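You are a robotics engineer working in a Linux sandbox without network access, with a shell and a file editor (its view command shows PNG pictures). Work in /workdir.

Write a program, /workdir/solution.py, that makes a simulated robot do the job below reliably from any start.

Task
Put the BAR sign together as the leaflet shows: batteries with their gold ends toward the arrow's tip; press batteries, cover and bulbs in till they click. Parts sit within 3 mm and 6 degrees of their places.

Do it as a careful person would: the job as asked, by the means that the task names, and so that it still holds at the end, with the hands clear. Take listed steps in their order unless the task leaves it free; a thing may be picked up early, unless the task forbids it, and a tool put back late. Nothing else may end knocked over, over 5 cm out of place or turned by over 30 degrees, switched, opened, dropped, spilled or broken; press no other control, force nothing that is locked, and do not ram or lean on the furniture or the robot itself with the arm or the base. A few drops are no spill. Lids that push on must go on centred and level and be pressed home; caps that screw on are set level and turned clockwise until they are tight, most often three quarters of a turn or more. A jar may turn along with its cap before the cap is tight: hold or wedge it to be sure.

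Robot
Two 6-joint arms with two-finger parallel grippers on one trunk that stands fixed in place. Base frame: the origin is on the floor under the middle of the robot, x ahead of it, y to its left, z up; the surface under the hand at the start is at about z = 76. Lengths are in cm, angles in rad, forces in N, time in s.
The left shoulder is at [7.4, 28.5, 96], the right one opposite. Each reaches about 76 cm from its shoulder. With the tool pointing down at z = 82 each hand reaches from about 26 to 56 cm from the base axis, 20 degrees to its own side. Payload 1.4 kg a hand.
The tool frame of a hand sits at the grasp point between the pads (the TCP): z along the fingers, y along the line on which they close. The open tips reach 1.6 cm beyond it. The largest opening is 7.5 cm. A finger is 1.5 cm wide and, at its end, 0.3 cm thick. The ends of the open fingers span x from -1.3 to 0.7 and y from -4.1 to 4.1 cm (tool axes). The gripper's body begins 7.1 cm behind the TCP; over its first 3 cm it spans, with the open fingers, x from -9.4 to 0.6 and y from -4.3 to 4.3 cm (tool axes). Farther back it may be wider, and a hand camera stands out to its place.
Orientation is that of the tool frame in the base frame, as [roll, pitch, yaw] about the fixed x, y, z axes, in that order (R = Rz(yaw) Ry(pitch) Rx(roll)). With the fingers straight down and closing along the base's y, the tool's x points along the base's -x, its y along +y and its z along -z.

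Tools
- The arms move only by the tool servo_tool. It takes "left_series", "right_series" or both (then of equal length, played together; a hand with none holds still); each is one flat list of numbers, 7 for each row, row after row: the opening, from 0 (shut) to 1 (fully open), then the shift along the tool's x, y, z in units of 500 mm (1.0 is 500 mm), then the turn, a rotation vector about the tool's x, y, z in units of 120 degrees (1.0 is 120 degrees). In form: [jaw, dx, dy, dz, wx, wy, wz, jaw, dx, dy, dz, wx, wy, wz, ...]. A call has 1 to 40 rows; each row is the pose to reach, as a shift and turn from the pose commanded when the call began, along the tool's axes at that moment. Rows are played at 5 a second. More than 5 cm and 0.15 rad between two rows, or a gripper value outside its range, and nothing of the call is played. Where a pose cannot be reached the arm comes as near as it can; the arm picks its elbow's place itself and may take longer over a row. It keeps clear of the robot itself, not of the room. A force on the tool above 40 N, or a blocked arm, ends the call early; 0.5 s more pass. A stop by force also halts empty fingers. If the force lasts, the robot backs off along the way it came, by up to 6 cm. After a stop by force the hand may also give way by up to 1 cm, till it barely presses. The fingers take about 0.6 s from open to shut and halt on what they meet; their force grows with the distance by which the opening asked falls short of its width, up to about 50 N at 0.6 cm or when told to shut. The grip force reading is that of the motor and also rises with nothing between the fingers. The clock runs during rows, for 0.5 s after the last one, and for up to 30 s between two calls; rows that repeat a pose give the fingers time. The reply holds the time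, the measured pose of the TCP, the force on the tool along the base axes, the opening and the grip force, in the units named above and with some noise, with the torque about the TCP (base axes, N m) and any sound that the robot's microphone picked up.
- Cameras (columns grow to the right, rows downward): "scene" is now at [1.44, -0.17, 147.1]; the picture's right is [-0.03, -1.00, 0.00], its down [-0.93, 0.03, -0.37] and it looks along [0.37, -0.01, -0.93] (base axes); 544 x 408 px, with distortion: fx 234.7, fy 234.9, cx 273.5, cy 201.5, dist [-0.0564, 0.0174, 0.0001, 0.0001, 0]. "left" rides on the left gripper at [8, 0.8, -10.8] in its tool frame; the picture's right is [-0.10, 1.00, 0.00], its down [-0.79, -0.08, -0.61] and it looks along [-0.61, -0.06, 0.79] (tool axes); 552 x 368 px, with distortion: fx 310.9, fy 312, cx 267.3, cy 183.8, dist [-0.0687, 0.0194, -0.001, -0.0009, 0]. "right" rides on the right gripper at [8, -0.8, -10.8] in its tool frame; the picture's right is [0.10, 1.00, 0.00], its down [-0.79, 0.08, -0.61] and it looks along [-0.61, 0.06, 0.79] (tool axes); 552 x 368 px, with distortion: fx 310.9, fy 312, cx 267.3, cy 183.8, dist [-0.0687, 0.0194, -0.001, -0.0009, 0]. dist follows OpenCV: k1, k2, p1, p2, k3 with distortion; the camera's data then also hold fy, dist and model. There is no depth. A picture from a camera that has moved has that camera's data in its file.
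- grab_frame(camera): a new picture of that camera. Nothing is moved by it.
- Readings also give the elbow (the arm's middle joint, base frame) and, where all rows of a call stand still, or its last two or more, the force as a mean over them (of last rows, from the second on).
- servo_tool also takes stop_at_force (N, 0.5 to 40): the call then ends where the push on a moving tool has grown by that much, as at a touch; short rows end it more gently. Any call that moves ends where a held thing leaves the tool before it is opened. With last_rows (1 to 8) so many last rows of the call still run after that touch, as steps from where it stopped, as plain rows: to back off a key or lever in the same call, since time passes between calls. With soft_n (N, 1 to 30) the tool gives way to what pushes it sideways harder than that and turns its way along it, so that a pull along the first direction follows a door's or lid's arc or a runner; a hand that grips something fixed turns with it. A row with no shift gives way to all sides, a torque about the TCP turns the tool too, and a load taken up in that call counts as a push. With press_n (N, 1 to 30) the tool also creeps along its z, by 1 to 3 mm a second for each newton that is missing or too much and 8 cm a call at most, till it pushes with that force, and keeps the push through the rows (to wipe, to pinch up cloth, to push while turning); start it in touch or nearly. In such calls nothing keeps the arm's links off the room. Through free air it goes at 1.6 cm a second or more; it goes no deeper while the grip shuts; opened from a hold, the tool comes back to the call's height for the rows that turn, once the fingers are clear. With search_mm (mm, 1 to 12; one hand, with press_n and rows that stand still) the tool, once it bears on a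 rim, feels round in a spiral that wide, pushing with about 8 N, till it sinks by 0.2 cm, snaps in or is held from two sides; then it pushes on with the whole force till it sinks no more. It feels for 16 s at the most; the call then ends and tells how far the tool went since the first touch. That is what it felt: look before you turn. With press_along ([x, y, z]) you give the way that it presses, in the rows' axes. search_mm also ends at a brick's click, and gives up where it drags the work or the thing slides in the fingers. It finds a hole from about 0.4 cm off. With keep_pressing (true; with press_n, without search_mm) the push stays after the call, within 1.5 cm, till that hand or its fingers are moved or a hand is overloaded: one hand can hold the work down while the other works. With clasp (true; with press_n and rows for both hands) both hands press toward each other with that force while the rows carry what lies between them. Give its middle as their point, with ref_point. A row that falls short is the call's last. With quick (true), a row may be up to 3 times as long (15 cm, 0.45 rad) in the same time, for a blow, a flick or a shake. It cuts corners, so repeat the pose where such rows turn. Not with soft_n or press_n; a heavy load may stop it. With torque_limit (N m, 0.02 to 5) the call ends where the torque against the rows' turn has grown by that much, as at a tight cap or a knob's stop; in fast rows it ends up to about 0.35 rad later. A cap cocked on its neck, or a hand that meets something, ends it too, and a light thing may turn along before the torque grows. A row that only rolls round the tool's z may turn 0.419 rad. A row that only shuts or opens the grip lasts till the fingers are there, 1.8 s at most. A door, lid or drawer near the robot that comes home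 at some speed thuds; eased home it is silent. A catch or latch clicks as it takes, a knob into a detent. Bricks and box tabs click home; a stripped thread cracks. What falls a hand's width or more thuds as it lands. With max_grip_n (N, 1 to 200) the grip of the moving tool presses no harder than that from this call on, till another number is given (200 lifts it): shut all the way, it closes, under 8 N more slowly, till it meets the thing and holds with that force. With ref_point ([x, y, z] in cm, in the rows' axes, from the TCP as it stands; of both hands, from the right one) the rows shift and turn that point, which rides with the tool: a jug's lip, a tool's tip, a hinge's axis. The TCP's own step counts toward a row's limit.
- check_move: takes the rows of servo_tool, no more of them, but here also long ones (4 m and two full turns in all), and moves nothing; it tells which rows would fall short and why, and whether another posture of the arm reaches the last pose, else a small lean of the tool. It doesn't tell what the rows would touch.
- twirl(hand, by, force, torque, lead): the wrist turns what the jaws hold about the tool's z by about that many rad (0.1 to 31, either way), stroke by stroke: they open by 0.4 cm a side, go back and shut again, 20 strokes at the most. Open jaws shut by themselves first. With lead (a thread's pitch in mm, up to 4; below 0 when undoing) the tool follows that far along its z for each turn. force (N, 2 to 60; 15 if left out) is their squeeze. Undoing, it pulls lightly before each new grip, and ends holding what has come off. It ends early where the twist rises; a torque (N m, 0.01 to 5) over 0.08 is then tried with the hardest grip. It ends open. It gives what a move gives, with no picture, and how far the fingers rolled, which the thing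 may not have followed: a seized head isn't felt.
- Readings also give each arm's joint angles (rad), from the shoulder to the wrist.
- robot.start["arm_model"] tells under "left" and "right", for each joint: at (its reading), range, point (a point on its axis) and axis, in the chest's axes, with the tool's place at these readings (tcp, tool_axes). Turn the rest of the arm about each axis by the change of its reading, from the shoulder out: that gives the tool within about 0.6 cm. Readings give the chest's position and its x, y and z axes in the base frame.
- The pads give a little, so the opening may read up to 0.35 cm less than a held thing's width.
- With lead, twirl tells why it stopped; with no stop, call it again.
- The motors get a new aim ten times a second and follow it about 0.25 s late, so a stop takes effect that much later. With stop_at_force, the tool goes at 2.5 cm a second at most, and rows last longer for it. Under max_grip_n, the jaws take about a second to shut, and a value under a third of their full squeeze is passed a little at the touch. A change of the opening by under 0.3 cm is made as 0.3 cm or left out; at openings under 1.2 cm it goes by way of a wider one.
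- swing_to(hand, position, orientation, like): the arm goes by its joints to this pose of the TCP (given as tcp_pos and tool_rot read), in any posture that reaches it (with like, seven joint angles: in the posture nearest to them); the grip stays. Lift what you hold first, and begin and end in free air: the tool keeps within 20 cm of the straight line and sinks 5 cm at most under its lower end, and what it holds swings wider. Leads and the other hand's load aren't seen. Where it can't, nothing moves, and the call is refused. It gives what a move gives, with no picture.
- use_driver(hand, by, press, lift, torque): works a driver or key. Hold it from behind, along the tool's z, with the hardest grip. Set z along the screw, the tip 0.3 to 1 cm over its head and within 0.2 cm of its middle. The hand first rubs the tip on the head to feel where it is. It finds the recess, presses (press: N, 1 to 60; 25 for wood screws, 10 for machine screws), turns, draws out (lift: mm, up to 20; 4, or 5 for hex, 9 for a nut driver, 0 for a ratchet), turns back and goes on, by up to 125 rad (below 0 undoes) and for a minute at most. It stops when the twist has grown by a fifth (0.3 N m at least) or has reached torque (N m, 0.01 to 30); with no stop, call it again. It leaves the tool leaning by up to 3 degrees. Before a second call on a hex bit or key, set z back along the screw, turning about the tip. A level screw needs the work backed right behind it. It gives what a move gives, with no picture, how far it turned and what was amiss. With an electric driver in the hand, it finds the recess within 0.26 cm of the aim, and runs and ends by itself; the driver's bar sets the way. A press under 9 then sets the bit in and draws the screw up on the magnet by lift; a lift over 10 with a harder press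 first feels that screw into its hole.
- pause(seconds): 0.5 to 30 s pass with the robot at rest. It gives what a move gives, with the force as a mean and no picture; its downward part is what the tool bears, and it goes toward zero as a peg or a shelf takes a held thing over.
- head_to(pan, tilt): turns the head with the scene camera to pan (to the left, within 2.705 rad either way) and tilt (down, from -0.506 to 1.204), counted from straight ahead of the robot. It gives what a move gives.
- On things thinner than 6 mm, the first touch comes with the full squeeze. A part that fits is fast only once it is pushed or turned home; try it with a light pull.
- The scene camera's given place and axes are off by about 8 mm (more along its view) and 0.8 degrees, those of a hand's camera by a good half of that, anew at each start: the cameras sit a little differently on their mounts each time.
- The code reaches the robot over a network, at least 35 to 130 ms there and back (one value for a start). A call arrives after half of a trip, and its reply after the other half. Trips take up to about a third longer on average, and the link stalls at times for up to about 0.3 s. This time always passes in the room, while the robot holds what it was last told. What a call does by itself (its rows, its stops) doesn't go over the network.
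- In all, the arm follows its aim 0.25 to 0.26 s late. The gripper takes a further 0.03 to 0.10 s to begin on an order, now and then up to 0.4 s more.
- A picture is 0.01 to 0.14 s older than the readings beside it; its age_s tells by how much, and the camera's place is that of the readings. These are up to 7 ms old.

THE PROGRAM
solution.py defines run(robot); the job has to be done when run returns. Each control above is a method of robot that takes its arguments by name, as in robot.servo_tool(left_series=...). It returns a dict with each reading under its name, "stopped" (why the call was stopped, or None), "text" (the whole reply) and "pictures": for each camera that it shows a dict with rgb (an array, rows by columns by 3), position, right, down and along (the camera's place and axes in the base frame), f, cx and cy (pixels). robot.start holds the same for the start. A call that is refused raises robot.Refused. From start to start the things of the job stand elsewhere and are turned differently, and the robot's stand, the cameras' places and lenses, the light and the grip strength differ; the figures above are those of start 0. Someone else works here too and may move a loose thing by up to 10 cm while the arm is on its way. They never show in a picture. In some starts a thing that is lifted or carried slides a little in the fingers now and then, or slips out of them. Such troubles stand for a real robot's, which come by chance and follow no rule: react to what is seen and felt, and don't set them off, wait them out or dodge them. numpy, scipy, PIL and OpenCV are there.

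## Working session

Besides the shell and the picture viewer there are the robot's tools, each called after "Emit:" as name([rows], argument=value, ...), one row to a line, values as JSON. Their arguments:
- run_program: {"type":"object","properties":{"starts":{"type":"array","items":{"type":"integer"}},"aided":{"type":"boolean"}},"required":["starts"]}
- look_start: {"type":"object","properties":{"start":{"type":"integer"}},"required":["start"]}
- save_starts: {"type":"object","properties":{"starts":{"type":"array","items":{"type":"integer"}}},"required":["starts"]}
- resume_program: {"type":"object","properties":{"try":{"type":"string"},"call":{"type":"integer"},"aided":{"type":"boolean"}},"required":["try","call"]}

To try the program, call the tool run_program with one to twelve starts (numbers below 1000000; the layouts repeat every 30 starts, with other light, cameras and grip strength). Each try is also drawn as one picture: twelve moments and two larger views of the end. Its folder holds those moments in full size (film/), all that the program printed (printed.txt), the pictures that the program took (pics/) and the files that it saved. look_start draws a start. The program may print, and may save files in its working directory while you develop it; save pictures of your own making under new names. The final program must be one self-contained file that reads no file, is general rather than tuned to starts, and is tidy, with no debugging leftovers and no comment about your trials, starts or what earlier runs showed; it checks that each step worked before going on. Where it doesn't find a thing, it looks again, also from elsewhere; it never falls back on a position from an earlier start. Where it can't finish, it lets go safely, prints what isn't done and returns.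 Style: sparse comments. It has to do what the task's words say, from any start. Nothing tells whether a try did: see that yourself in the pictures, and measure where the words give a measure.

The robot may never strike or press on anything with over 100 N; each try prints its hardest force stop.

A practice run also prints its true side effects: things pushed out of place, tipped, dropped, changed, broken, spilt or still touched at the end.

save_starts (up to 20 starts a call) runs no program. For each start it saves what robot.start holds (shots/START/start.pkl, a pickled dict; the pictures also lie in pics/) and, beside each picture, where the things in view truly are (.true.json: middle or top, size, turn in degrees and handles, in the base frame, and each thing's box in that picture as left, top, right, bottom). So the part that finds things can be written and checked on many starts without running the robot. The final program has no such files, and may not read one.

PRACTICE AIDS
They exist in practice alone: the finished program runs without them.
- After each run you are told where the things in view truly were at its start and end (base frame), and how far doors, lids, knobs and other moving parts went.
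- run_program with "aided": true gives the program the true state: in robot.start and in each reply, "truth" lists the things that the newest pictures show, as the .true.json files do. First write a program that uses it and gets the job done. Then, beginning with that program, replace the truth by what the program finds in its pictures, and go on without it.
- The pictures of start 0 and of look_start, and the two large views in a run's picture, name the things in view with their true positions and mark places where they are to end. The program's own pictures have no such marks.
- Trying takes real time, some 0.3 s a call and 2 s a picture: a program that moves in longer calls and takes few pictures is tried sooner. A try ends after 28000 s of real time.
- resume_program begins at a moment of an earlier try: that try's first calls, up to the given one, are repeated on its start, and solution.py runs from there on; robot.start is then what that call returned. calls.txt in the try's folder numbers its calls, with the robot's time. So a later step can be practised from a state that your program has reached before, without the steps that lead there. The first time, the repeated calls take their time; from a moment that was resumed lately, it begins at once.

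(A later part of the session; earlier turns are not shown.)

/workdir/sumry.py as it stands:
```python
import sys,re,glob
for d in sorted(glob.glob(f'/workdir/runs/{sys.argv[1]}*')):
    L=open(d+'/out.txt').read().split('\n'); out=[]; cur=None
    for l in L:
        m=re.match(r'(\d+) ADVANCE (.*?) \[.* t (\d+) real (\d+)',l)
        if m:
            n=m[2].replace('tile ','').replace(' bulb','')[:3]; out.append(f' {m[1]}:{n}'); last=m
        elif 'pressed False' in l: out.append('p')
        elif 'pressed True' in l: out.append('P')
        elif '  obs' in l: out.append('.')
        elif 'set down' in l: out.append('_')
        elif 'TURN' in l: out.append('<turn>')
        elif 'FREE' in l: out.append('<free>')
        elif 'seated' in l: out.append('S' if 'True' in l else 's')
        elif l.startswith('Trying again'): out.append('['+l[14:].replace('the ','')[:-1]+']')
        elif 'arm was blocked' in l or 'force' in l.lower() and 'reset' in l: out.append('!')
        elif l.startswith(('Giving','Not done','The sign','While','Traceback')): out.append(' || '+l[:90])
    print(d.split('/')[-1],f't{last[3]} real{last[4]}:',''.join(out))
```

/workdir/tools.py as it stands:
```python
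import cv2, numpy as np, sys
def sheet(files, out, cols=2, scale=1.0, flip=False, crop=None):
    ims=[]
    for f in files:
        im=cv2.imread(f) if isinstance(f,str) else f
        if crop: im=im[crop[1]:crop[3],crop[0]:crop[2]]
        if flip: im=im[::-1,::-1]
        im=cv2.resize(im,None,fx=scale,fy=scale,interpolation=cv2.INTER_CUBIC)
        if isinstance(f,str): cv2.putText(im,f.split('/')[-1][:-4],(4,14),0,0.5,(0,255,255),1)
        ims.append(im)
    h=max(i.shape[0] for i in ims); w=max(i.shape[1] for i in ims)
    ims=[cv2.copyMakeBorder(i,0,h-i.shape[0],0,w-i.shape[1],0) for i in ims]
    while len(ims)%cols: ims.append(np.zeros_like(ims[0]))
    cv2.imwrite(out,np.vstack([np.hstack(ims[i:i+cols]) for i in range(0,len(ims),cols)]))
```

Emit:
run_program(starts=[60,61,62,64,65,66,68,69,75,78], aided=true)

```text
start 60: the program ran to its end; ended at 917 s after 515 calls; force stops 0; side effects: none; picture: runs/035_start60/film.png
truly, at the start (base frame, cm): cream letter tile middle [55.3, -35.4, 78.2], turned -96.0 degrees; yellow letter tile middle [55.9, -28.0, 78.2], turned 111.0 degrees; teal letter tile middle [62.1, -19.5, 78.2], turned -81.0 degrees; yellow globe bulb middle [43.9, -21.5, 79.9], turned -90.0 degrees; yellow globe bulb middle [49.7, -21.5, 79.9], turned -90.0 degrees; white globe bulb middle [43.9, -33.5, 79.9], turned -90.0 degrees; white globe bulb middle [49.7, -33.5, 79.9], turned -90.0 degrees; yellow globe bulb middle [49.7, -27.5, 79.9], turned -90.0 degrees; yellow globe bulb middle [49.7, -39.5, 79.9], turned -90.0 degrees; white globe bulb middle [43.9, -39.5, 79.9], turned -90.0 degrees; yellow globe bulb middle [43.9, -27.5, 79.9], turned -90.0 degrees; battery middle [34.9, 18.8, 76.7],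 turned 135.0 degrees; battery middle [38.9, 25.5, 77.4], turned -179.0 degrees; battery cover middle [66.0, -41.2, 78.2], turned 9.0 degrees; blunt pencil middle [42.5, -65.1, 76.4], turned -91.0 degrees; blunt pencil middle [44.7, -65.1, 76.4], turned -90.0 degrees
truly, at the end (base frame, cm): cream letter tile middle [54.9, 20.7, 80.0], turned -84.0 degrees; yellow letter tile middle [55.5, 15.3, 80.0], turned -84.0 degrees; teal letter tile middle [56.0, 9.9, 80.0], turned -84.0 degrees; yellow globe bulb middle [62.4, 5.9, 81.2], turned -40.0 degrees; yellow globe bulb middle [57.0, 0.0, 81.2], turned -98.0 degrees; white globe bulb middle [60.5, 15.4, 81.2], turned 160.0 degrees; white globe bulb middle [50.6, 14.4, 81.2], turned 7.0 degrees; yellow globe bulb middle [50.5, 4.8, 81.2], turned -53.0 degrees; yellow globe bulb middle [49.7, 22.9, 81.2], turned 22.0 degrees; white globe bulb middle [56.5, 4.8, 81.2], turned 6.0 degrees; yellow globe bulb middle [59.7, 23.8, 81.2], turned -9.0 degrees; battery cover middle [54.2, 28.1, 80.1], turned 96.0 degrees; teal t-shirt middle [29.1, 68.9, 79.1], its own corners (two of the hem, then the upper outer ends) [[25.9, 67.8, 76.9], [28.5, 67.1, 76.1], [34.9, 60.3, 76.1], [26.4, 78.9, 76.2]], the middle of its top edge [33.5, 70.6, 76.2], 21% lying open; blunt pencil middle [42.5, -65.1, 76.4], turned -91.0 degrees; blunt pencil middle [44.7, -65.1, 76.4], turned -90.0 degrees; folded booklet middle [51.0, 58.0, 76.1], turned 5.0 degrees
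truly, parts that move: coin tube rack slides from 0 (shut) to 40 (open) mm: -0 at the start, -0 to -0 on the way, -0 at the end; coin sorter crank turns from 0 (shut) to 360 (open) degrees: -0 at the start, -0 to -0 on the way, -0 at the end

start 61: the program ran to its end; ended at 949 s after 518 calls; force stops 0; side effects: none; picture: runs/035_start61/film.png
truly, at the start (base frame, cm): cream letter tile middle [64.0, -18.9, 78.2], turned -102.0 degrees; yellow letter tile middle [72.0, -14.2, 78.2], turned 94.0 degrees; teal letter tile middle [63.6, -32.8, 78.2], turned 106.0 degrees; yellow globe bulb middle [48.9, -16.5, 79.9], turned -90.0 degrees; yellow globe bulb middle [54.7, -16.5, 79.9], turned -90.0 degrees; white globe bulb middle [48.9, -28.5, 79.9], turned -90.0 degrees; white globe bulb middle [54.7, -28.5, 79.9], turned -90.0 degrees; yellow globe bulb middle [54.7, -22.5, 79.9], turned -90.0 degrees; yellow globe bulb middle [54.7, -34.5, 79.9], turned -90.0 degrees; white globe bulb middle [48.9, -34.5, 79.9], turned -90.0 degrees; yellow globe bulb middle [48.9, -22.5, 79.9], turned -90.0 degrees; battery middle [42.7, 15.1, 76.7], turned -28.0 degrees; battery middle [45.5, 30.6, 77.9], turned 145.0 degrees; battery cover middle [76.8, -33.9, 77.9], turned 85.0 degrees; blunt pencil middle [47.5, -60.1, 76.4], turned -91.0 degrees; blunt pencil middle [49.7, -60.1, 76.4], turned -90.0 degrees
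truly, at the end (base frame, cm): cream letter tile middle [61.0, 25.9, 80.0], turned -90.0 degrees; yellow letter tile middle [61.0, 20.6, 80.0], turned -90.0 degrees; teal letter tile middle [61.0, 15.2, 80.0], turned -90.0 degrees; yellow globe bulb middle [67.0, 10.5, 81.2], turned -45.0 degrees; yellow globe bulb middle [61.0, 5.1, 81.2], turned -75.0 degrees; white globe bulb middle [66.0, 20.1, 81.2], turned -30.0 degrees; white globe bulb middle [56.0, 20.1, 81.2], turned -31.0 degrees; yellow globe bulb middle [55.0, 10.5, 81.2], turned -59.0 degrees; yellow globe bulb middle [56.0, 28.6, 81.2], turned -1.0 degrees; white globe bulb middle [61.0, 9.9, 81.2], turned 0.0 degrees; yellow globe bulb middle [66.0, 28.6, 81.2], turned 14.0 degrees; battery cover middle [61.0, 33.4, 80.1], turned 91.0 degrees; teal t-shirt middle [34.1, 73.9, 79.1], its own corners (two of the hem, then the upper outer ends) [[30.9, 72.8, 76.9], [33.5, 72.1, 76.1], [39.9, 65.3, 76.1], [31.4, 83.9, 76.2]], the middle of its top edge [38.5, 75.6, 76.2], 21% lying open; blunt pencil middle [47.5, -60.1, 76.4], turned -91.0 degrees; blunt pencil middle [49.7, -60.1, 76.4], turned -90.0 degrees; top right desk drawer middle [35.5, -52.0, 59.5], slid to 0.0 (shut 0.0, open 29.7)
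truly, parts that move: coin tube rack slides from 0 (shut) to 40 (open) mm: -0 at the start, -0 to -0 on the way, -0 at the end; coin sorter crank turns from 0 (shut) to 360 (open) degrees: -0 at the start, -0 to -0 on the way, -0 at the end; top right desk drawer slides from 0 (shut) to 297 (open) mm: 0 at the start, 0 to 0 on the way, 0 at the end

start 62: the program ran to its end; ended at 877 s after 473 calls; force stops 0; side effects: none; picture: runs/035_start62/film.png
truly, at the start (base frame, cm): cream letter tile middle [56.7, -32.0, 78.2], turned -90.0 degrees; yellow letter tile middle [62.4, -23.8, 78.2], turned 58.0 degrees; teal letter tile middle [57.9, -41.6, 78.2], turned -141.0 degrees; yellow globe bulb middle [43.9, -21.5, 79.9], turned -90.0 degrees; yellow globe bulb middle [49.7, -21.5, 79.9], turned -90.0 degrees; white globe bulb middle [43.9, -33.5, 79.9], turned -90.0 degrees; white globe bulb middle [49.7, -33.5, 79.9], turned -90.0 degrees; yellow globe bulb middle [49.7, -27.5, 79.9], turned -90.0 degrees; yellow globe bulb middle [49.7, -39.5, 79.9], turned -90.0 degrees; white globe bulb middle [43.9, -39.5, 79.9], turned -90.0 degrees; yellow globe bulb middle [43.9, -27.5, 79.9], turned -90.0 degrees; battery middle [43.7, 17.0, 77.9], turned -90.0 degrees; battery middle [35.5, 22.1, 76.7], turned 91.0 degrees; battery cover middle [69.8, -40.9, 78.2], turned -80.0 degrees; blunt pencil middle [42.5, -65.1, 76.4], turned -91.0 degrees; blunt pencil middle [44.7, -65.1, 76.4], turned -90.0 degrees
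truly, at the end (base frame, cm): cream letter tile middle [55.9, 20.8, 80.0], turned -90.0 degrees; yellow letter tile middle [55.9, 15.4, 80.0], turned -90.0 degrees; teal letter tile middle [55.9, 10.1, 80.0], turned -90.0 degrees; yellow globe bulb middle [61.9, 5.4, 81.2], turned -31.0 degrees; yellow globe bulb middle [55.9, 0.1, 81.2], turned -77.0 degrees; white globe bulb middle [60.9, 15.0, 81.2], turned 1.0 degrees; white globe bulb middle [50.9, 15.1, 81.2], turned -14.0 degrees; yellow globe bulb middle [49.9, 5.5, 81.2], turned -45.0 degrees; yellow globe bulb middle [50.9, 23.6, 81.2], turned 177.0 degrees; white globe bulb middle [55.9, 4.9, 81.2], turned -91.0 degrees; yellow globe bulb middle [60.9, 23.5, 81.2], turned -165.0 degrees; battery cover middle [55.9, 28.4, 80.1], turned 90.0 degrees; teal t-shirt middle [29.1, 68.9, 79.1], its own corners (two of the hem, then the upper outer ends) [[25.9, 67.8, 76.9], [28.5, 67.1, 76.1], [34.9, 60.3, 76.1], [26.4, 78.9, 76.2]], the middle of its top edge [33.5, 70.6, 76.2], 21% lying open; blunt pencil middle [42.5, -65.1, 76.4], turned -91.0 degrees; blunt pencil middle [44.7, -65.1, 76.4], turned -90.0 degrees; folded booklet middle [51.0, 58.0, 76.1], turned 5.0 degrees
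truly, parts that move: coin tube rack slides from 0 (shut) to 40 (open) mm: -0 at the start, -0 to -0 on the way, -0 at the end; coin sorter crank turns from 0 (shut) to 360 (open) degrees: -0 at the start, -0 to -0 on the way, -0 at the end

start 64: the program ran to its end; ended at 2049 s after 611 calls; force stops 0; side effects: none; picture: runs/035_start64/film.png
truly, at the start (base frame, cm): cream letter tile middle [57.1, -20.1, 78.2], turned -66.0 degrees; yellow letter tile middle [58.2, -30.6, 78.2], turned 88.0 degrees; teal letter tile middle [57.5, -43.5, 78.2], turned 173.0 degrees; yellow globe bulb middle [43.9, -21.5, 79.9], turned -90.0 degrees; yellow globe bulb middle [49.7, -21.5, 79.9], turned -90.0 degrees; white globe bulb middle [43.9, -33.5, 79.9], turned -90.0 degrees; white globe bulb middle [49.7, -33.5, 79.9], turned -90.0 degrees; yellow globe bulb middle [49.7, -27.5, 79.9], turned -90.0 degrees; yellow globe bulb middle [49.7, -39.5, 79.9], turned -90.0 degrees; white globe bulb middle [43.9, -39.5, 79.9], turned -90.0 degrees; yellow globe bulb middle [43.9, -27.5, 79.9], turned -90.0 degrees; battery middle [42.2, 10.6, 77.9], turned -99.0 degrees; battery middle [40.7, 29.3, 77.9], turned -168.0 degrees; battery cover middle [71.0, -39.7, 78.2], turned 59.0 degrees; blunt pencil middle [42.5, -65.1, 76.4], turned -91.0 degrees; blunt pencil middle [44.7, -65.1, 76.4], turned -90.0 degrees
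truly, at the end (base frame, cm): cream letter tile middle [42.7, 10.9, 78.1], turned -76.0 degrees; yellow letter tile middle [34.4, -47.6, 77.0], turned 0.0 degrees; teal letter tile middle [57.5, -43.5, 78.2], turned 173.0 degrees; yellow globe bulb middle [43.9, -21.5, 79.9], turned -90.0 degrees; yellow globe bulb middle [49.7, -21.5, 79.9], turned -90.0 degrees; white globe bulb middle [43.9, -33.5, 79.9], turned -90.0 degrees; white globe bulb middle [49.7, -33.5, 79.9], turned -90.0 degrees; yellow globe bulb middle [49.7, -27.5, 79.9], turned -90.0 degrees; yellow globe bulb middle [49.7, -39.5, 79.9], turned -90.0 degrees; white globe bulb middle [43.9, -39.5, 79.9], turned -90.0 degrees; yellow globe bulb middle [43.9, -27.5, 79.9], turned -90.0 degrees; battery cover middle [56.0, 28.5, 80.1], turned -90.0 degrees; teal t-shirt middle [29.1, 68.9, 79.1], its own corners (two of the hem, then the upper outer ends) [[25.9, 67.8, 76.9], [28.5, 67.1, 76.1], [34.9, 60.3, 76.1], [26.4, 78.9, 76.2]], the middle of its top edge [33.5, 70.6, 76.2], 21% lying open; blunt pencil middle [42.5, -65.1, 76.4], turned -91.0 degrees; blunt pencil middle [44.7, -65.1, 76.4], turned -90.0 degrees; folded booklet middle [51.0, 58.0, 76.1], turned 5.0 degrees
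truly, parts that move: coin tube rack slides from 0 (shut) to 40 (open) mm: -0 at the start, -0 to -0 on the way, 0 at the end; coin sorter crank turns from 0 (shut) to 360 (open) degrees: -0 at the start, -0 to -0 on the way, 0 at the end; stapler arm turns from 0 (shut) to 12 (open) degrees: -0 at the start, -0 to -0 on the way, -0 at the end

start 65: the program ran to its end; ended at 915 s after 513 calls; force stops 0; side effects: none; picture: runs/035_start65/film.png
truly, at the start (base frame, cm): cream letter tile middle [71.3, -33.0, 78.2], turned -177.0 degrees; yellow letter tile middle [62.3, -27.9, 78.2], turned 156.0 degrees; teal letter tile middle [61.7, -45.0, 78.2], turned -90.0 degrees; yellow globe bulb middle [48.9, -26.5, 79.9], turned -90.0 degrees; yellow globe bulb middle [54.7, -26.5, 79.9], turned -90.0 degrees; white globe bulb middle [48.9, -38.5, 79.9], turned -90.0 degrees; white globe bulb middle [54.7, -38.5, 79.9], turned -90.0 degrees; yellow globe bulb middle [54.7, -32.5, 79.9], turned -90.0 degrees; yellow globe bulb middle [54.7, -44.5, 79.9], turned -90.0 degrees; white globe bulb middle [48.9, -44.5, 79.9], turned -90.0 degrees; yellow globe bulb middle [48.9, -32.5, 79.9], turned -90.0 degrees; battery middle [48.7, 12.0, 77.9], turned -90.0 degrees; battery middle [43.3, 17.5, 76.7], turned 85.0 degrees; battery cover middle [70.1, -49.5, 78.1], turned -4.0 degrees; blunt pencil middle [47.5, -70.1, 76.4], turned -91.0 degrees; arrow sign middle [61.0, 9.9, 78.8], turned -90.0 degrees
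truly, at the end (base frame, cm): cream letter tile middle [60.9, 15.9, 80.0], turned -90.0 degrees; yellow letter tile middle [60.9, 10.5, 80.0], turned -90.0 degrees; teal letter tile middle [60.9, 5.1, 80.0], turned -90.0 degrees; yellow globe bulb middle [65.9, 18.6, 81.2], turned -12.0 degrees; yellow globe bulb middle [54.9, 0.5, 81.2], turned -59.0 degrees; white globe bulb middle [65.9, 10.1, 81.2], turned -28.0 degrees; white globe bulb middle [55.9, 10.1, 81.2], turned -14.0 degrees; yellow globe bulb middle [66.9, 0.5, 81.2], turned 3.0 degrees; yellow globe bulb middle [55.9, 18.6, 81.2], turned -14.0 degrees; white globe bulb middle [60.9, -0.1, 81.2], turned -59.0 degrees; yellow globe bulb middle [60.9, -4.9, 81.2], turned -74.0 degrees; battery cover middle [60.9, 23.4, 80.1], turned 90.0 degrees; teal t-shirt middle [34.1, 63.9, 79.1], its own corners (two of the hem, then the upper outer ends) [[30.9, 62.8, 76.9], [33.5, 62.1, 76.1], [39.9, 55.3, 76.1], [31.4, 73.9, 76.2]], the middle of its top edge [38.5, 65.6, 76.2], 21% lying open; folded booklet middle [56.0, 53.0, 76.1], turned 5.0 degrees; blunt pencil middle [47.5, -70.1, 76.4], turned -91.0 degrees; top left desk drawer middle [35.5, 59.6, 59.5], slid to 0.0 (shut 0.0, open 29.7)
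truly, parts that move: coin tube rack slides from 0 (shut) to 40 (open) mm: -0 at the start, -0 to -0 on the way, -0 at the end; top right desk drawer slides from 0 (shut) to 297 (open) mm: 0 at the start, 0 to 0 on the way, 0 at the end; coin sorter crank turns from 0 (shut) to 360 (open) degrees: -0 at the start, -0 to -0 on the way, -0 at the end; top left desk drawer slides from 0 (shut) to 297 (open) mm: 0 at the start, 0 to 0 on the way, 0 at the end

start 66: the program ran to its end; ended at 948 s after 524 calls; force stops 0; side effects: none; picture: runs/035_start66/film.png
truly, at the start (base frame, cm): cream letter tile middle [56.7, -32.0, 78.2], turned -90.0 degrees; yellow letter tile middle [61.1, -23.2, 78.2], turned 35.0 degrees; teal letter tile middle [55.2, -38.9, 78.2], turned -93.0 degrees; yellow globe bulb middle [43.9, -21.5, 79.9], turned -90.0 degrees; yellow globe bulb middle [49.7, -21.5, 79.9], turned -90.0 degrees; white globe bulb middle [43.9, -33.5, 79.9], turned -90.0 degrees; white globe bulb middle [49.7, -33.5, 79.9], turned -90.0 degrees; yellow globe bulb middle [49.7, -27.5, 79.9], turned -90.0 degrees; yellow globe bulb middle [49.7, -39.5, 79.9], turned -90.0 degrees; white globe bulb middle [43.9, -39.5, 79.9], turned -90.0 degrees; yellow globe bulb middle [43.9, -27.5, 79.9], turned -90.0 degrees; battery middle [37.8, 17.2, 76.7], turned 159.0 degrees; battery middle [37.5, 29.9, 76.7], turned 78.0 degrees; battery cover middle [70.4, -42.1, 78.0], turned -22.0 degrees; blunt pencil middle [42.5, -65.1, 76.4], turned -91.0 degrees; green project board middle [55.5, -5.5, 77.5], turned -90.0 degrees
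truly, at the end (base frame, cm): cream letter tile middle [55.9, 21.0, 80.0], turned -90.0 degrees; yellow letter tile middle [55.9, 15.6, 80.0], turned -90.0 degrees; teal letter tile middle [55.9, 10.1, 80.0], turned -90.0 degrees; yellow globe bulb middle [62.0, 5.5, 81.2], turned -29.0 degrees; yellow globe bulb middle [55.9, 0.1, 81.2], turned -60.0 degrees; white globe bulb middle [61.0, 15.1, 81.2], turned 150.0 degrees; white globe bulb middle [51.0, 15.1, 81.2], turned 0.0 degrees; yellow globe bulb middle [50.0, 5.5, 81.2], turned -45.0 degrees; yellow globe bulb middle [51.0, 23.6, 81.2], turned -166.0 degrees; white globe bulb middle [55.9, 4.9, 81.2], turned 1.0 degrees; yellow globe bulb middle [61.0, 23.6, 81.2], turned -15.0 degrees; battery cover middle [56.0, 28.4, 80.1], turned 90.0 degrees; teal t-shirt middle [29.1, 68.9, 79.1], its own corners (two of the hem, then the upper outer ends) [[25.9, 67.8, 76.9], [28.5, 67.1, 76.1], [34.9, 60.3, 76.1], [26.4, 78.9, 76.2]], the middle of its top edge [33.5, 70.6, 76.2], 21% lying open; blunt pencil middle [42.5, -65.1, 76.4], turned -91.0 degrees; blunt pencil middle [44.7, -65.1, 76.4], turned -90.0 degrees; folded booklet middle [51.0, 58.0, 76.1], turned 5.0 degrees
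truly, parts that move: coin tube rack slides from 0 (shut) to 40 (open) mm: -0 at the start, -0 to -0 on the way, -0 at the end; coin sorter crank turns from 0 (shut) to 360 (open) degrees: -0 at the start, -0 to -0 on the way, -0 at the end

start 68: the program ran to its end; ended at 959 s after 505 calls; force stops 0; side effects: none; picture: runs/035_start68/film.png
truly, at the start (base frame, cm): cream letter tile middle [71.5, -25.9, 78.2], turned 61.0 degrees; yellow letter tile middle [62.3, -30.5, 78.2], turned -82.0 degrees; teal letter tile middle [65.2, -49.8, 78.0], turned 27.0 degrees; yellow globe bulb middle [48.9, -26.5, 79.9], turned -90.0 degrees; yellow globe bulb middle [54.7, -26.5, 79.9], turned -90.0 degrees; white globe bulb middle [48.9, -38.5, 79.9], turned -90.0 degrees; white globe bulb middle [54.7, -38.5, 79.9], turned -90.0 degrees; yellow globe bulb middle [54.7, -32.5, 79.9], turned -90.0 degrees; yellow globe bulb middle [54.7, -44.5, 79.9], turned -90.0 degrees; white globe bulb middle [48.9, -44.5, 79.9], turned -90.0 degrees; yellow globe bulb middle [48.9, -32.5, 79.9], turned -90.0 degrees; battery middle [43.4, 12.4, 77.3], turned -154.0 degrees; battery middle [39.7, 21.7, 76.7], turned 122.0 degrees; battery cover middle [76.4, -44.4, 78.0], turned 85.0 degrees; blunt pencil middle [47.5, -70.1, 76.4], turned -91.0 degrees; arrow sign middle [61.0, 9.9, 78.8], turned -90.0 degrees
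truly, at the end (base frame, cm): cream letter tile middle [60.9, 15.9, 80.0], turned -90.0 degrees; yellow letter tile middle [60.9, 10.5, 80.0], turned -90.0 degrees; teal letter tile middle [60.9, 5.1, 80.0], turned -90.0 degrees; yellow globe bulb middle [67.0, 0.5, 81.2], turned -15.0 degrees; yellow globe bulb middle [61.0, -4.9, 81.2], turned -75.0 degrees; white globe bulb middle [66.0, 10.1, 81.2], turned -1.0 degrees; white globe bulb middle [56.0, 10.1, 81.2], turned -16.0 degrees; yellow globe bulb middle [55.0, 0.5, 81.2], turned -61.0 degrees; yellow globe bulb middle [56.0, 18.6, 81.2], turned 11.0 degrees; white globe bulb middle [61.0, -0.1, 81.2], turned -30.0 degrees; yellow globe bulb middle [66.0, 18.6, 81.2], turned 14.0 degrees; battery cover middle [61.0, 23.4, 80.1], turned -90.0 degrees; teal t-shirt middle [34.1, 63.9, 79.1], its own corners (two of the hem, then the upper outer ends) [[30.9, 62.8, 76.9], [33.5, 62.1, 76.1], [39.9, 55.3, 76.1], [31.4, 73.9, 76.2]], the middle of its top edge [38.5, 65.6, 76.2], 21% lying open; blunt pencil middle [47.5, -70.1, 76.4], turned -91.0 degrees; folded booklet middle [56.0, 53.0, 76.1], turned 5.0 degrees; top left desk drawer middle [35.5, 59.6, 59.5], slid to 0.0 (shut 0.0, open 29.7)
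truly, parts that move: coin tube rack slides from 0 (shut) to 40 (open) mm: -0 at the start, -0 to -0 on the way, -0 at the end; coin sorter crank turns from 0 (shut) to 360 (open) degrees: -0 at the start, -0 to -0 on the way, -0 at the end; top left desk drawer slides from 0 (shut) to 297 (open) mm: 0 at the start, 0 to 0 on the way, 0 at the end

start 69: the program ran to its end; ended at 939 s after 492 calls; force stops 0; side effects: none; picture: runs/035_start69/film.png
truly, at the start (base frame, cm): cream letter tile middle [61.0, -46.9, 78.2], turned -85.0 degrees; yellow letter tile middle [71.0, -31.0, 78.2], turned -90.0 degrees; teal letter tile middle [63.9, -29.9, 78.2], turned -4.0 degrees; yellow globe bulb middle [48.9, -26.5, 79.9], turned -90.0 degrees; yellow globe bulb middle [54.7, -26.5, 79.9], turned -90.0 degrees; white globe bulb middle [48.9, -38.5, 79.9], turned -90.0 degrees; white globe bulb middle [54.7, -38.5, 79.9], turned -90.0 degrees; yellow globe bulb middle [54.7, -32.5, 79.9], turned -90.0 degrees; yellow globe bulb middle [54.7, -44.5, 79.9], turned -90.0 degrees; white globe bulb middle [48.9, -44.5, 79.9], turned -90.0 degrees; yellow globe bulb middle [48.9, -32.5, 79.9], turned -90.0 degrees; battery middle [42.2, 10.7, 76.7], turned 141.0 degrees; battery middle [40.1, 20.9, 76.7], turned 145.0 degrees; battery cover middle [70.2, -40.6, 78.2], turned 36.0 degrees; blunt pencil middle [47.5, -70.1, 76.4], turned -91.0 degrees; arrow sign middle [61.0, 9.9, 78.8], turned -90.0 degrees
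truly, at the end (base frame, cm): cream letter tile middle [60.9, 15.9, 80.0], turned -90.0 degrees; yellow letter tile middle [61.0, 10.5, 80.0], turned -89.0 degrees; teal letter tile middle [61.0, 5.1, 80.0], turned -90.0 degrees; yellow globe bulb middle [67.0, 0.5, 81.2], turned -15.0 degrees; yellow globe bulb middle [61.0, -4.9, 81.2], turned -60.0 degrees; white globe bulb middle [66.0, 10.1, 81.2], turned 151.0 degrees; white globe bulb middle [56.0, 10.1, 81.2], turned -32.0 degrees; yellow globe bulb middle [55.0, 0.5, 81.2], turned -44.0 degrees; yellow globe bulb middle [56.0, 18.6, 81.2], turned -1.0 degrees; white globe bulb middle [61.0, -0.1, 81.2], turned -15.0 degrees; yellow globe bulb middle [66.0, 18.6, 81.2], turned -28.0 degrees; battery cover middle [61.0, 23.4, 80.1], turned 90.0 degrees; teal t-shirt middle [34.1, 63.9, 79.1], its own corners (two of the hem, then the upper outer ends) [[30.9, 62.8, 76.9], [33.5, 62.1, 76.1], [39.9, 55.3, 76.1], [31.4, 73.9, 76.2]], the middle of its top edge [38.5, 65.6, 76.2], 21% lying open; blunt pencil middle [47.5, -70.1, 76.4], turned -91.0 degrees; folded booklet middle [56.0, 53.0, 76.1], turned 5.0 degrees; top left desk drawer middle [35.5, 59.6, 59.5], slid to 0.0 (shut 0.0, open 29.7)
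truly, parts that move: coin tube rack slides from 0 (shut) to 40 (open) mm: -0 at the start, -0 to -0 on the way, -0 at the end; coin sorter crank turns from 0 (shut) to 360 (open) degrees: -0 at the start, -0 to -0 on the way, -0 at the end; top left desk drawer slides from 0 (shut) to 297 (open) mm: 0 at the start, 0 to 0 on the way, 0 at the end

start 75: the program ran to its end; ended at 1052 s after 548 calls; force stops 0; side effects: none; picture: runs/035_start75/film.png
truly, at the start (base frame, cm): cream letter tile middle [61.5, -14.0, 78.2], turned 154.0 degrees; yellow letter tile middle [71.2, -19.6, 78.2], turned 128.0 degrees; teal letter tile middle [62.6, -34.0, 78.2], turned -78.0 degrees; yellow globe bulb middle [48.9, -16.5, 79.9], turned -90.0 degrees; yellow globe bulb middle [54.7, -16.5, 79.9], turned -90.0 degrees; white globe bulb middle [48.9, -28.5, 79.9], turned -90.0 degrees; white globe bulb middle [54.7, -28.5, 79.9], turned -90.0 degrees; yellow globe bulb middle [54.7, -22.5, 79.9], turned -90.0 degrees; yellow globe bulb middle [54.7, -34.5, 79.9], turned -90.0 degrees; white globe bulb middle [48.9, -34.5, 79.9], turned -90.0 degrees; yellow globe bulb middle [48.9, -22.5, 79.9], turned -90.0 degrees; battery middle [46.1, 16.0, 77.9], turned -172.0 degrees; battery middle [40.4, 25.4, 76.7], turned 94.0 degrees; battery cover middle [71.8, -34.0, 78.2], turned -122.0 degrees; blunt pencil middle [47.5, -60.1, 76.4], turned -91.0 degrees; blunt pencil middle [49.7, -60.1, 76.4], turned -90.0 degrees
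truly, at the end (base frame, cm): cream letter tile middle [60.9, 25.9, 80.0], turned -90.0 degrees; yellow letter tile middle [60.8, 20.5, 80.0], turned -90.0 degrees; teal letter tile middle [60.8, 15.1, 80.0], turned -90.0 degrees; yellow globe bulb middle [66.8, 10.5, 81.2], turned -60.0 degrees; yellow globe bulb middle [60.8, 5.1, 81.2], turned -28.0 degrees; white globe bulb middle [65.9, 20.1, 81.2], turned 2.0 degrees; white globe bulb middle [55.9, 20.1, 81.2], turned -45.0 degrees; yellow globe bulb middle [54.8, 10.5, 81.2], turned -59.0 degrees; yellow globe bulb middle [55.9, 28.6, 81.2], turned 30.0 degrees; white globe bulb middle [60.8, 9.9, 81.2], turned -30.0 degrees; yellow globe bulb middle [65.9, 28.6, 81.2], turned -29.0 degrees; battery cover middle [60.9, 33.4, 80.1], turned -90.0 degrees; teal t-shirt middle [34.1, 73.9, 79.1], its own corners (two of the hem, then the upper outer ends) [[30.9, 72.8, 76.9], [33.5, 72.1, 76.1], [39.9, 65.3, 76.1], [31.4, 83.9, 76.2]], the middle of its top edge [38.5, 75.6, 76.2], 21% lying open; blunt pencil middle [47.5, -60.1, 76.4], turned -91.0 degrees; blunt pencil middle [49.7, -60.1, 76.4], turned -90.0 degrees; top right desk drawer middle [35.5, -52.0, 59.5], slid to 0.0 (shut 0.0, open 29.7)
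truly, parts that move: coin tube rack slides from 0 (shut) to 40 (open) mm: -0 at the start, -0 to -0 on the way, -0 at the end; coin sorter crank turns from 0 (shut) to 360 (open) degrees: -0 at the start, -0 to -0 on the way, -0 at the end; top right desk drawer slides from 0 (shut) to 297 (open) mm: 0 at the start, 0 to 0 on the way, 0 at the end

start 78: the program ran to its end; ended at 1028 s after 541 calls; force stops 0; side effects: none; picture: runs/035_start78/film.png
truly, at the start (base frame, cm): cream letter tile middle [62.1, -37.7, 78.2], turned -129.0 degrees; yellow letter tile middle [69.6, -18.8, 78.2], turned -175.0 degrees; teal letter tile middle [60.7, -19.5, 78.2], turned 144.0 degrees; yellow globe bulb middle [48.9, -16.5, 79.9], turned -90.0 degrees; yellow globe bulb middle [54.7, -16.5, 79.9], turned -90.0 degrees; white globe bulb middle [48.9, -28.5, 79.9], turned -90.0 degrees; white globe bulb middle [54.7, -28.5, 79.9], turned -90.0 degrees; yellow globe bulb middle [54.7, -22.5, 79.9], turned -90.0 degrees; yellow globe bulb middle [54.7, -34.5, 79.9], turned -90.0 degrees; white globe bulb middle [48.9, -34.5, 79.9], turned -90.0 degrees; yellow globe bulb middle [48.9, -22.5, 79.9], turned -90.0 degrees; battery middle [41.7, 18.7, 76.7], turned -138.0 degrees; battery middle [37.4, 36.7, 76.7], turned 61.0 degrees; battery cover middle [76.2, -33.4, 78.1], turned -59.0 degrees; green project board middle [60.5, -0.5, 77.5], turned -90.0 degrees; expired member card middle [57.0, -54.0, 76.0], turned -85.0 degrees
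truly, at the end (base frame, cm): cream letter tile middle [60.9, 25.9, 80.0], turned -90.0 degrees; yellow letter tile middle [60.9, 20.6, 80.0], turned -90.0 degrees; teal letter tile middle [60.9, 15.2, 80.0], turned -90.0 degrees; yellow globe bulb middle [66.9, 10.5, 81.2], turned -44.0 degrees; yellow globe bulb middle [60.9, 5.2, 81.2], turned -74.0 degrees; white globe bulb middle [66.0, 20.1, 81.2], turned -28.0 degrees; white globe bulb middle [56.0, 20.2, 81.2], turned -28.0 degrees; yellow globe bulb middle [54.9, 10.6, 81.2], turned -44.0 degrees; yellow globe bulb middle [56.0, 28.7, 81.2], turned -43.0 degrees; white globe bulb middle [60.9, 10.0, 81.2], turned -13.0 degrees; yellow globe bulb middle [66.0, 28.6, 81.2], turned -28.0 degrees; battery cover middle [61.0, 33.5, 80.1], turned 90.0 degrees; teal t-shirt middle [34.1, 73.9, 79.1], its own corners (two of the hem, then the upper outer ends) [[30.9, 72.8, 76.9], [33.5, 72.1, 76.1], [39.9, 65.3, 76.1], [31.4, 83.9, 76.2]], the middle of its top edge [38.5, 75.6, 76.2], 21% lying open; blunt pencil middle [47.5, -60.1, 76.4], turned -91.0 degrees; blunt pencil middle [49.7, -60.1, 76.4], turned -90.0 degrees; top right desk drawer middle [35.5, -52.0, 59.5], slid to 0.0 (shut 0.0, open 29.7)
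truly, parts that move: coin tube rack slides from 0 (shut) to 40 (open) mm: -0 at the start, -0 to -0 on the way, -0 at the end; coin sorter crank turns from 0 (shut) to 360 (open) degrees: -0 at the start, -0 to -0 on the way, -0 at the end; top right desk drawer slides from 0 (shut) to 297 (open) mm: 0 at the start, 0 to 0 on the way, 0 at the end
```

```bash
cd /workdir && python3 sumry.py 035 | cut -c1-250; grep -n "ADVANCE\|Trying\|plan\|set down\|FREE\|TURN\|seated\|Giving" runs/035_start64/out.txt | cut -c1-150 | head -70
```

```text
035_start60 t876 real1574:  30:bat[battery is not where it was] 39:bat...P 64:bat...P 88:cov_ 108:cov...P 129:B_ 146:B...S 165:A_ 180:A...S 199:R_ 214:R...s 233:R...S 253:whi_ 271:whi...P 292:whi....P 317:whi_ 333:whi.......P 366:yel...P 391:yel_ 408
035_start61 t907 real1553:  30:bat...P 55:bat...P 77:cov 83:cov<free>_ 97:cov_ 111:cov...P 134:B_ 153:B...S 172:A_ 187:A...S 206:R_ 221:R.......S 250:whi_ 267:whi...P 288:whi_ 305:whi...P 326:whi_ 343:whi...P 364:yel...P 388:yel_ 405:yel...P 426:yel.
035_start62 t835 real1453:  30:bat...P 55:bat...P 77:cov_ 98:cov...P 119:B_ 136:B...S 155:A_ 170:A...S 189:R_ 204:R....S 225:whi_ 242:whi...P 263:whi...P 286:whi_ 302:whi...P 323:yel...P 348:yel_ 365:yel...P 386:yel...P 409:yel....P 433:yel_ 450:yel.
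035_start64 t1947 real2418:  30:bat....P 55:bat...P 79:cov<free>_ 99:cov[a finger met something] 106:cov[a finger met something] 117:cov[a finger met something] 128:cov[a finger met something] 139:cov_ 158:cov...P 180:B_ 197:B[left arm was stopped] 2
035_start65 t874 real1504:  31:bat...P 57:bat...P 79:cov_ 99:cov...P 120:B<free>_ 139:B_ 153:B...S 172:A_ 187:A...S 206:R[tile R is not where it was] 211:R_ 227:R....S 248:whi_ 265:whi...P 286:whi...P 313:whi_ 329:whi...P 350:yel....P 375:yel_ 391:ye
035_start66 t904 real1564:  31:bat...P 58:bat...P 80:cov_ 100:cov...P 121:B_ 138:B...S 157:A_ 172:A_ 187:A_ 201:A...S 220:R[tile R is not where it was] 226:R_ 242:R...S 261:whi_ 279:whi...P 300:whi...P 323:whi_ 339:whi...P 366:yel....P 393:yel_ 410:y
035_start68 t915 real1625:  30:bat_ 50:bat...P 71:bat<free><turn>[battery cannot be gripped] 73:bat<free><turn>[battery cannot be gripped] 77:bat....P 104:cov_ 122:cov...P 143:B_ 162:B...S 181:A_ 197:A...S 216:R_ 231:R...S 250:whi_ 267:whi...P 289:wh
035_start69 t895 real1554:  31:bat_ 52:bat...P 72:bat...P 94:cov_ 116:cov...P 137:B_ 152:B...S 171:A_ 186:A...S 205:R_ 220:R...S 239:whi_ 257:whi.....P 282:whi...P 305:whi_ 321:whi...P 342:yel...P 365:yel_ 381:yel...P 402:yel...P 425:yel.....P 453:ye
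035_start75 t1010 real1653:  30:bat....P 58:bat...P 80:cov_ 100:cov...P 121:B_ 139:B...S 158:A_ 173:A...S 192:R_ 207:R...S 226:whi_ 243:whi[white bulb is not where it was] 249:whi[white bulb is not where it was] 257:whi[white bulb is not where it was
035_start78 t986 real1700:  31:bat...P 54:bat_ 71:bat...P 95:cov<free>_ 115:cov 117:cov<free><turn> 123:cov_ 139:cov...P 162:B_ 177:B...S 196:A_ 213:A....S 234:R_ 249:R...S 268:whi_ 285:whi...P 306:whi_ 323:whi...P 344:whi_ 361:whi...P 383:yel.....P 
10:30 ADVANCE battery [-13.27   1.49] t 62 real 88
12:33  plan battery 4.7 left tilt 10 span 1.4 direct True
22:55 ADVANCE battery [-13.27  -1.49] t 97 real 173
24:57  plan battery 6.3 left tilt 12 span 1.4 direct True
36:79 ADVANCE cover [-13.27   0.  ] t 135 real 258
40:85  plan cover None
41:85  FREE cover
45:91  set down aside
48:99 ADVANCE cover [-13.27   0.  ] t 170 real 315
49:99  plan cover 17.3 right tilt 51 span 7.0 direct False
52:Trying again: a finger met something.
56:106 ADVANCE cover [-13.27   0.  ] t 186 real 336
59:110  plan cover 20.9 right tilt 51 span 7.0 direct False
62:Trying again: a finger met something.
66:117 ADVANCE cover [-13.27   0.  ] t 214 real 375
69:121  plan cover 24.6 right tilt 51 span 7.0 direct False
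72:Trying again: a finger met something.
76:128 ADVANCE cover [-13.27   0.  ] t 243 real 414
79:132  plan cover 27.3 right tilt 51 span 7.0 direct False
82:Trying again: a finger met something.
86:139 ADVANCE cover [-13.27   0.  ] t 271 real 451
89:143  plan cover 32.2 right tilt 56 span 7.0 direct False
93:150  set down 
96:158 ADVANCE cover [-13.27   0.  ] t 310 real 519
97:158  plan cover 2.5 left tilt 4 span 5.9 direct True
106:180 ADVANCE tile B [-5.8  0. ] t 354 real 606
108:183  plan tile B 8.3 right tilt 25 span 4.4 direct False
112:189  set down 
115:197 ADVANCE tile B [-5.8  0. ] t 385 real 654
116:197  plan tile B 2.4 left tilt 15 span 4.4 direct True
121:Trying again: the left arm was stopped.
126:210 ADVANCE tile B [-5.8  0. ] t 414 real 692
137:Trying again: the tile B is not in sight.
142:235 ADVANCE tile B [-5.8  0. ] t 520 real 813
153:Trying again: the tile B is not in sight.
158:260 ADVANCE tile B [-5.8  0. ] t 622 real 928
169:Trying again: the tile B is not in sight.
174:286 ADVANCE tile B [-5.8  0. ] t 724 real 1039
185:Trying again: the tile B is not in sight.
190:311 ADVANCE tile B [-5.8  0. ] t 826 real 1155
201:Trying again: the tile B is not in sight.
206:336 ADVANCE tile B [-5.8  0. ] t 927 real 1269
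217:Trying again: the tile B is not in sight.
222:361 ADVANCE tile B [-5.8  0. ] t 1028 real 1383
233:Trying again: the tile B is not in sight.
238:387 ADVANCE tile B [-5.8  0. ] t 1131 real 1499
249:Trying again: the tile B is not in sight.
254:412 ADVANCE tile B [-5.8  0. ] t 1234 real 1616
265:Trying again: the tile B is not in sight.
270:437 ADVANCE tile B [-5.8  0. ] t 1337 real 1738
281:Trying again: the tile B is not in sight.
286:462 ADVANCE tile B [-5.8  0. ] t 1439 real 1862
297:Trying again: the tile B is not in sight.
302:487 ADVANCE tile B [-5.8  0. ] t 1540 real 1978
313:Trying again: the tile B is not in sight.
318:512 ADVANCE tile B [-5.8  0. ] t 1641 real 2083
329:Trying again: the tile B is not in sight.
334:537 ADVANCE tile B [-5.8  0. ] t 1743 real 2196
345:Trying again: the tile B is not in sight.
350:562 ADVANCE tile B [-5.8  0. ] t 1845 real 2309
361:Trying again: the tile B is not in sight.
366:587 ADVANCE tile B [-5.8  0. ] t 1947 real 2418
377:Trying again: the tile B is not in sight.
378:Giving up: the tile B is not in its place.
```

```bash
cd /workdir && sed -n '48,64p;86,93p;112,141p' runs/035_start64/out.txt | cut -c1-200; python3 v.py 035_start64 101 199 204 209 212 214
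```

```text
99 ADVANCE cover [-13.27   0.  ] t 170 real 315
99  plan cover 17.3 right tilt 51 span 7.0 direct False
101  spot cover 76/0.93 [ 71.21 -37.78  78.53] y59 t17 T[71.0, -39.7, 78.1] y59 t15
103   landed [ 0.41 -0.02  1.32]
Trying again: a finger met something.
104  REVIEW
106 board [55.8  -4.14 77.2 ] y-90 t0 sign [56.27 16.55 77.2 ] y-90 t0
106 AUDIT [0.82 0.85]
106 ADVANCE cover [-13.27   0.  ] t 186 real 336
108  spot cover 82/1.00 [ 71.38 -38.09  78.43] y59 t15 T[71.0, -39.7, 78.1] y59 t15
110  spot tile R 124/0.98 [ 57.77 -42.1   78.42] y173 t1 T[57.5, -43.5, 78.2] y173 t0
110  plan cover 20.9 right tilt 51 span 7.0 direct False
112  spot cover 74/0.90 [ 71.18 -37.76  78.44] y59 t17 T[71.0, -39.7, 78.1] y59 t15
114   landed [ 0.78 -0.18  2.15]
Trying again: a finger met something.
115  REVIEW
117 board [55.8  -4.14 77.2 ] y-90 t0 sign [56.27 16.55 77.2 ] y-90 t0
139 ADVANCE cover [-13.27   0.  ] t 271 real 451
141  spot cover 82/1.00 [ 71.4  -38.11  78.51] y59 t15 T[71.0, -39.7, 78.1] y59 t15
143  spot tile R 122/0.96 [ 57.76 -42.05  78.35] y173 t1 T[57.5, -43.5, 78.2] y173 t0
143  plan cover 32.2 right tilt 56 span 7.0 direct False
145  spot cover 73/0.89 [ 71.35 -38.04  78.31] y59 t16 T[71.0, -39.7, 78.1] y59 t15
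147   landed [-0.04  0.07 -0.27]
150   held 40/0.68 d[0.05 0.02 0.01] [ 7.4 -3.1  3.9] w6.59 at [0.16 0.02 2.86]
150  set down 
189  set down 
191   held 98/0.87 d[ 0.01  0.   -0.01] [-0.2 -0.1 -0.1] w4.29 at [0.27 0.02 1.41]
197  spot tile B 137/0.99 [34.64  7.78 77.  ] y-67 t1 T[34.5, 6.4, 77.0] y-67 t0
197 ADVANCE tile B [-5.8  0. ] t 385 real 654
197  plan tile B 2.4 left tilt 15 span 4.4 direct True
200  spot tile B 137/0.99 [34.61  7.77 77.15] y-67 t1 T[34.5, 6.4, 77.0] y-67 t0
201   landed [-0.03 -0.02 -0.08]
204   held 110/0.96 d[ 0.07  0.01 -0.16] [ 0.4 -0.1  0.3] w4.29 at [0.31 0.01 1.48]
    205 servo l 13  [51.35 14.91 86.82] F [ 0.6 -0.6  0.4] w 0.0 stopped in row 10 (left hand): the held thing left the tool [reset] 
Trying again: the left arm was stopped.
208  REVIEW
210 board [55.8  -4.14 77.2 ] y-90 t0 sign [56.26 16.59 77.2 ] y-90 t0
    tile B [78.15 26.82 76.99] y103 t6 T[42.7, 10.9, 78.1] y-76 t180
210 AUDIT [0.4  0.4  0.85]
210 ADVANCE tile B [-5.8  0. ] t 414 real 692
212  spot tile B nofit  T[42.7, 10.9, 78.1] y-76 t180
214  spot tile B nofit  T[42.7, 10.9, 78.1] y-76 t180
218  spot tile B nofit  T[42.7, 10.9, 78.1] y-76 t180
220  spot tile B nofit  T[42.7, 10.9, 78.1] y-76 t180
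222  spot tile B nofit  T[42.7, 10.9, 78.1] y-76 t180
224  spot tile B nofit  T[42.7, 10.9, 78.1] y-76 t180
226  spot tile B nofit  T[42.7, 10.9, 78.1] y-76 t180
228  spot tile B nofit  T[42.7, 10.9, 78.1] y-76 t180
231  spot tile B nofit  T[42.7, 10.9, 78.1] y-76 t180
233  spot tile B nofit  T[42.7, 10.9, 78.1] y-76 t180
Trying again: the tile B is not in sight.
233  REVIEW
235 board [55.8  -4.14 77.2 ] y-90 t0 sign [56.25 16.59 77.2 ] y-90 t0
    tile B [78.16 26.89 76.93] y101 t6 T[42.7, 10.9, 78.1] y-76 t180
235 AUDIT [0.4  0.4  0.86]Traceback (most recent call last):
  File "/workdir/v.py", line 36, in <module>
    P,S=load(sys.argv[1]); ims=[whole(pic_of(P,int(k)),.8) for k in sys.argv[2:]]
                                      ~~~~~~^^^^^^^^^^
  File "/workdir/v.py", line 11, in pic_of
    side,tool,width,place,o=P[k]
                            ~^^^
KeyError: 199
```

```bash
cd /workdir && ls runs | awk -F_ '{print $1}' | uniq -c | tail -12 | tr '\n' ' '; echo; grep -l "left the tool\|slipped out" runs/0[23]*/out.txt; grep -h -A14 "left the tool\|slipped out" runs/0[23]*/out.txt | grep "left the tool\|slipped out\|^    [a-z].* T\[" | cut -c1-170; python3 v.py 035_start64 101 204 210 212
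```

```text
      2 024       4 025       4 026       6 027       6 028       6 029       1 030       8 031      12 032       1 033       1 034      10 035 
runs/022_start1/out.txt
runs/026_start8/out.txt
runs/027_start9/out.txt
runs/035_start64/out.txt
    63 servo r 32  [ 68.96 -29.11  88.41] F [-0.8 -0.8 -0.5] w 0.0 stopped in row 5 (right hand): the held thing left the tool [reset] 
    battery [42.64 16.14 76.68] y-16 t2 T[42.7, 15.1, 76.7] y-28 t113
    battery [44.96 31.71 77.83] y141 t4 T[45.5, 30.6, 77.9] y145 t0
    cover [ 71.59 -28.6   84.68] y93 t18 T[74.2, -32.2, 78.2] y92 t0
    tile B [ 63.72 -17.68  78.07] y-100 t3 T[64.0, -18.9, 78.2] y-102 t0
    tile A [ 71.64 -12.98  77.97] y94 t8 T[72.0, -14.2, 78.2] y94 t0
    tile R [ 39.27 -17.78  76.97] y180 t1 T[39.8, -18.6, 77.0] y180 t0
    white bulb [ 48.88 -33.56  80.77] y-90 t0 T[48.9, -34.5, 79.9] y-90 t0
    white bulb [ 54.63 -27.51  80.77] y-90 t0 T[54.7, -28.5, 79.9] y-90 t0
    white bulb [ 48.83 -27.56  80.77] y-90 t0 T[48.9, -28.5, 79.9] y-90 t0
    yellow bulb [ 48.78 -21.56  80.77] y-90 t0 T[48.9, -22.5, 79.9] y-90 t0
    yellow bulb [ 54.58 -21.51  80.77] y-90 t0 T[54.7, -22.5, 79.9] y-90 t0
    250 servo l 18  [42.97  7.37 84.47] F [ 3.  -2.2 -0.2] w 0.0 stopped in row 6 (left hand): the held thing left the tool [reset] 
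    tile R [35.45 10.07 76.9 ] y176 t1 T[36.5, 10.4, 77.0] y-178 t0
    178 servo l 4  [57.14 24.52 82.44] F [ 0.6  0.5 -0.3] w 0.0 stopped in row 1 (left hand): the held thing left the tool [reset] 
Trying again: the battery slipped out.
    205 servo l 13  [51.35 14.91 86.82] F [ 0.6 -0.6  0.4] w 0.0 stopped in row 10 (left hand): the held thing left the tool [reset] 
    tile B [78.15 26.82 76.99] y103 t6 T[42.7, 10.9, 78.1] y-76 t180
```

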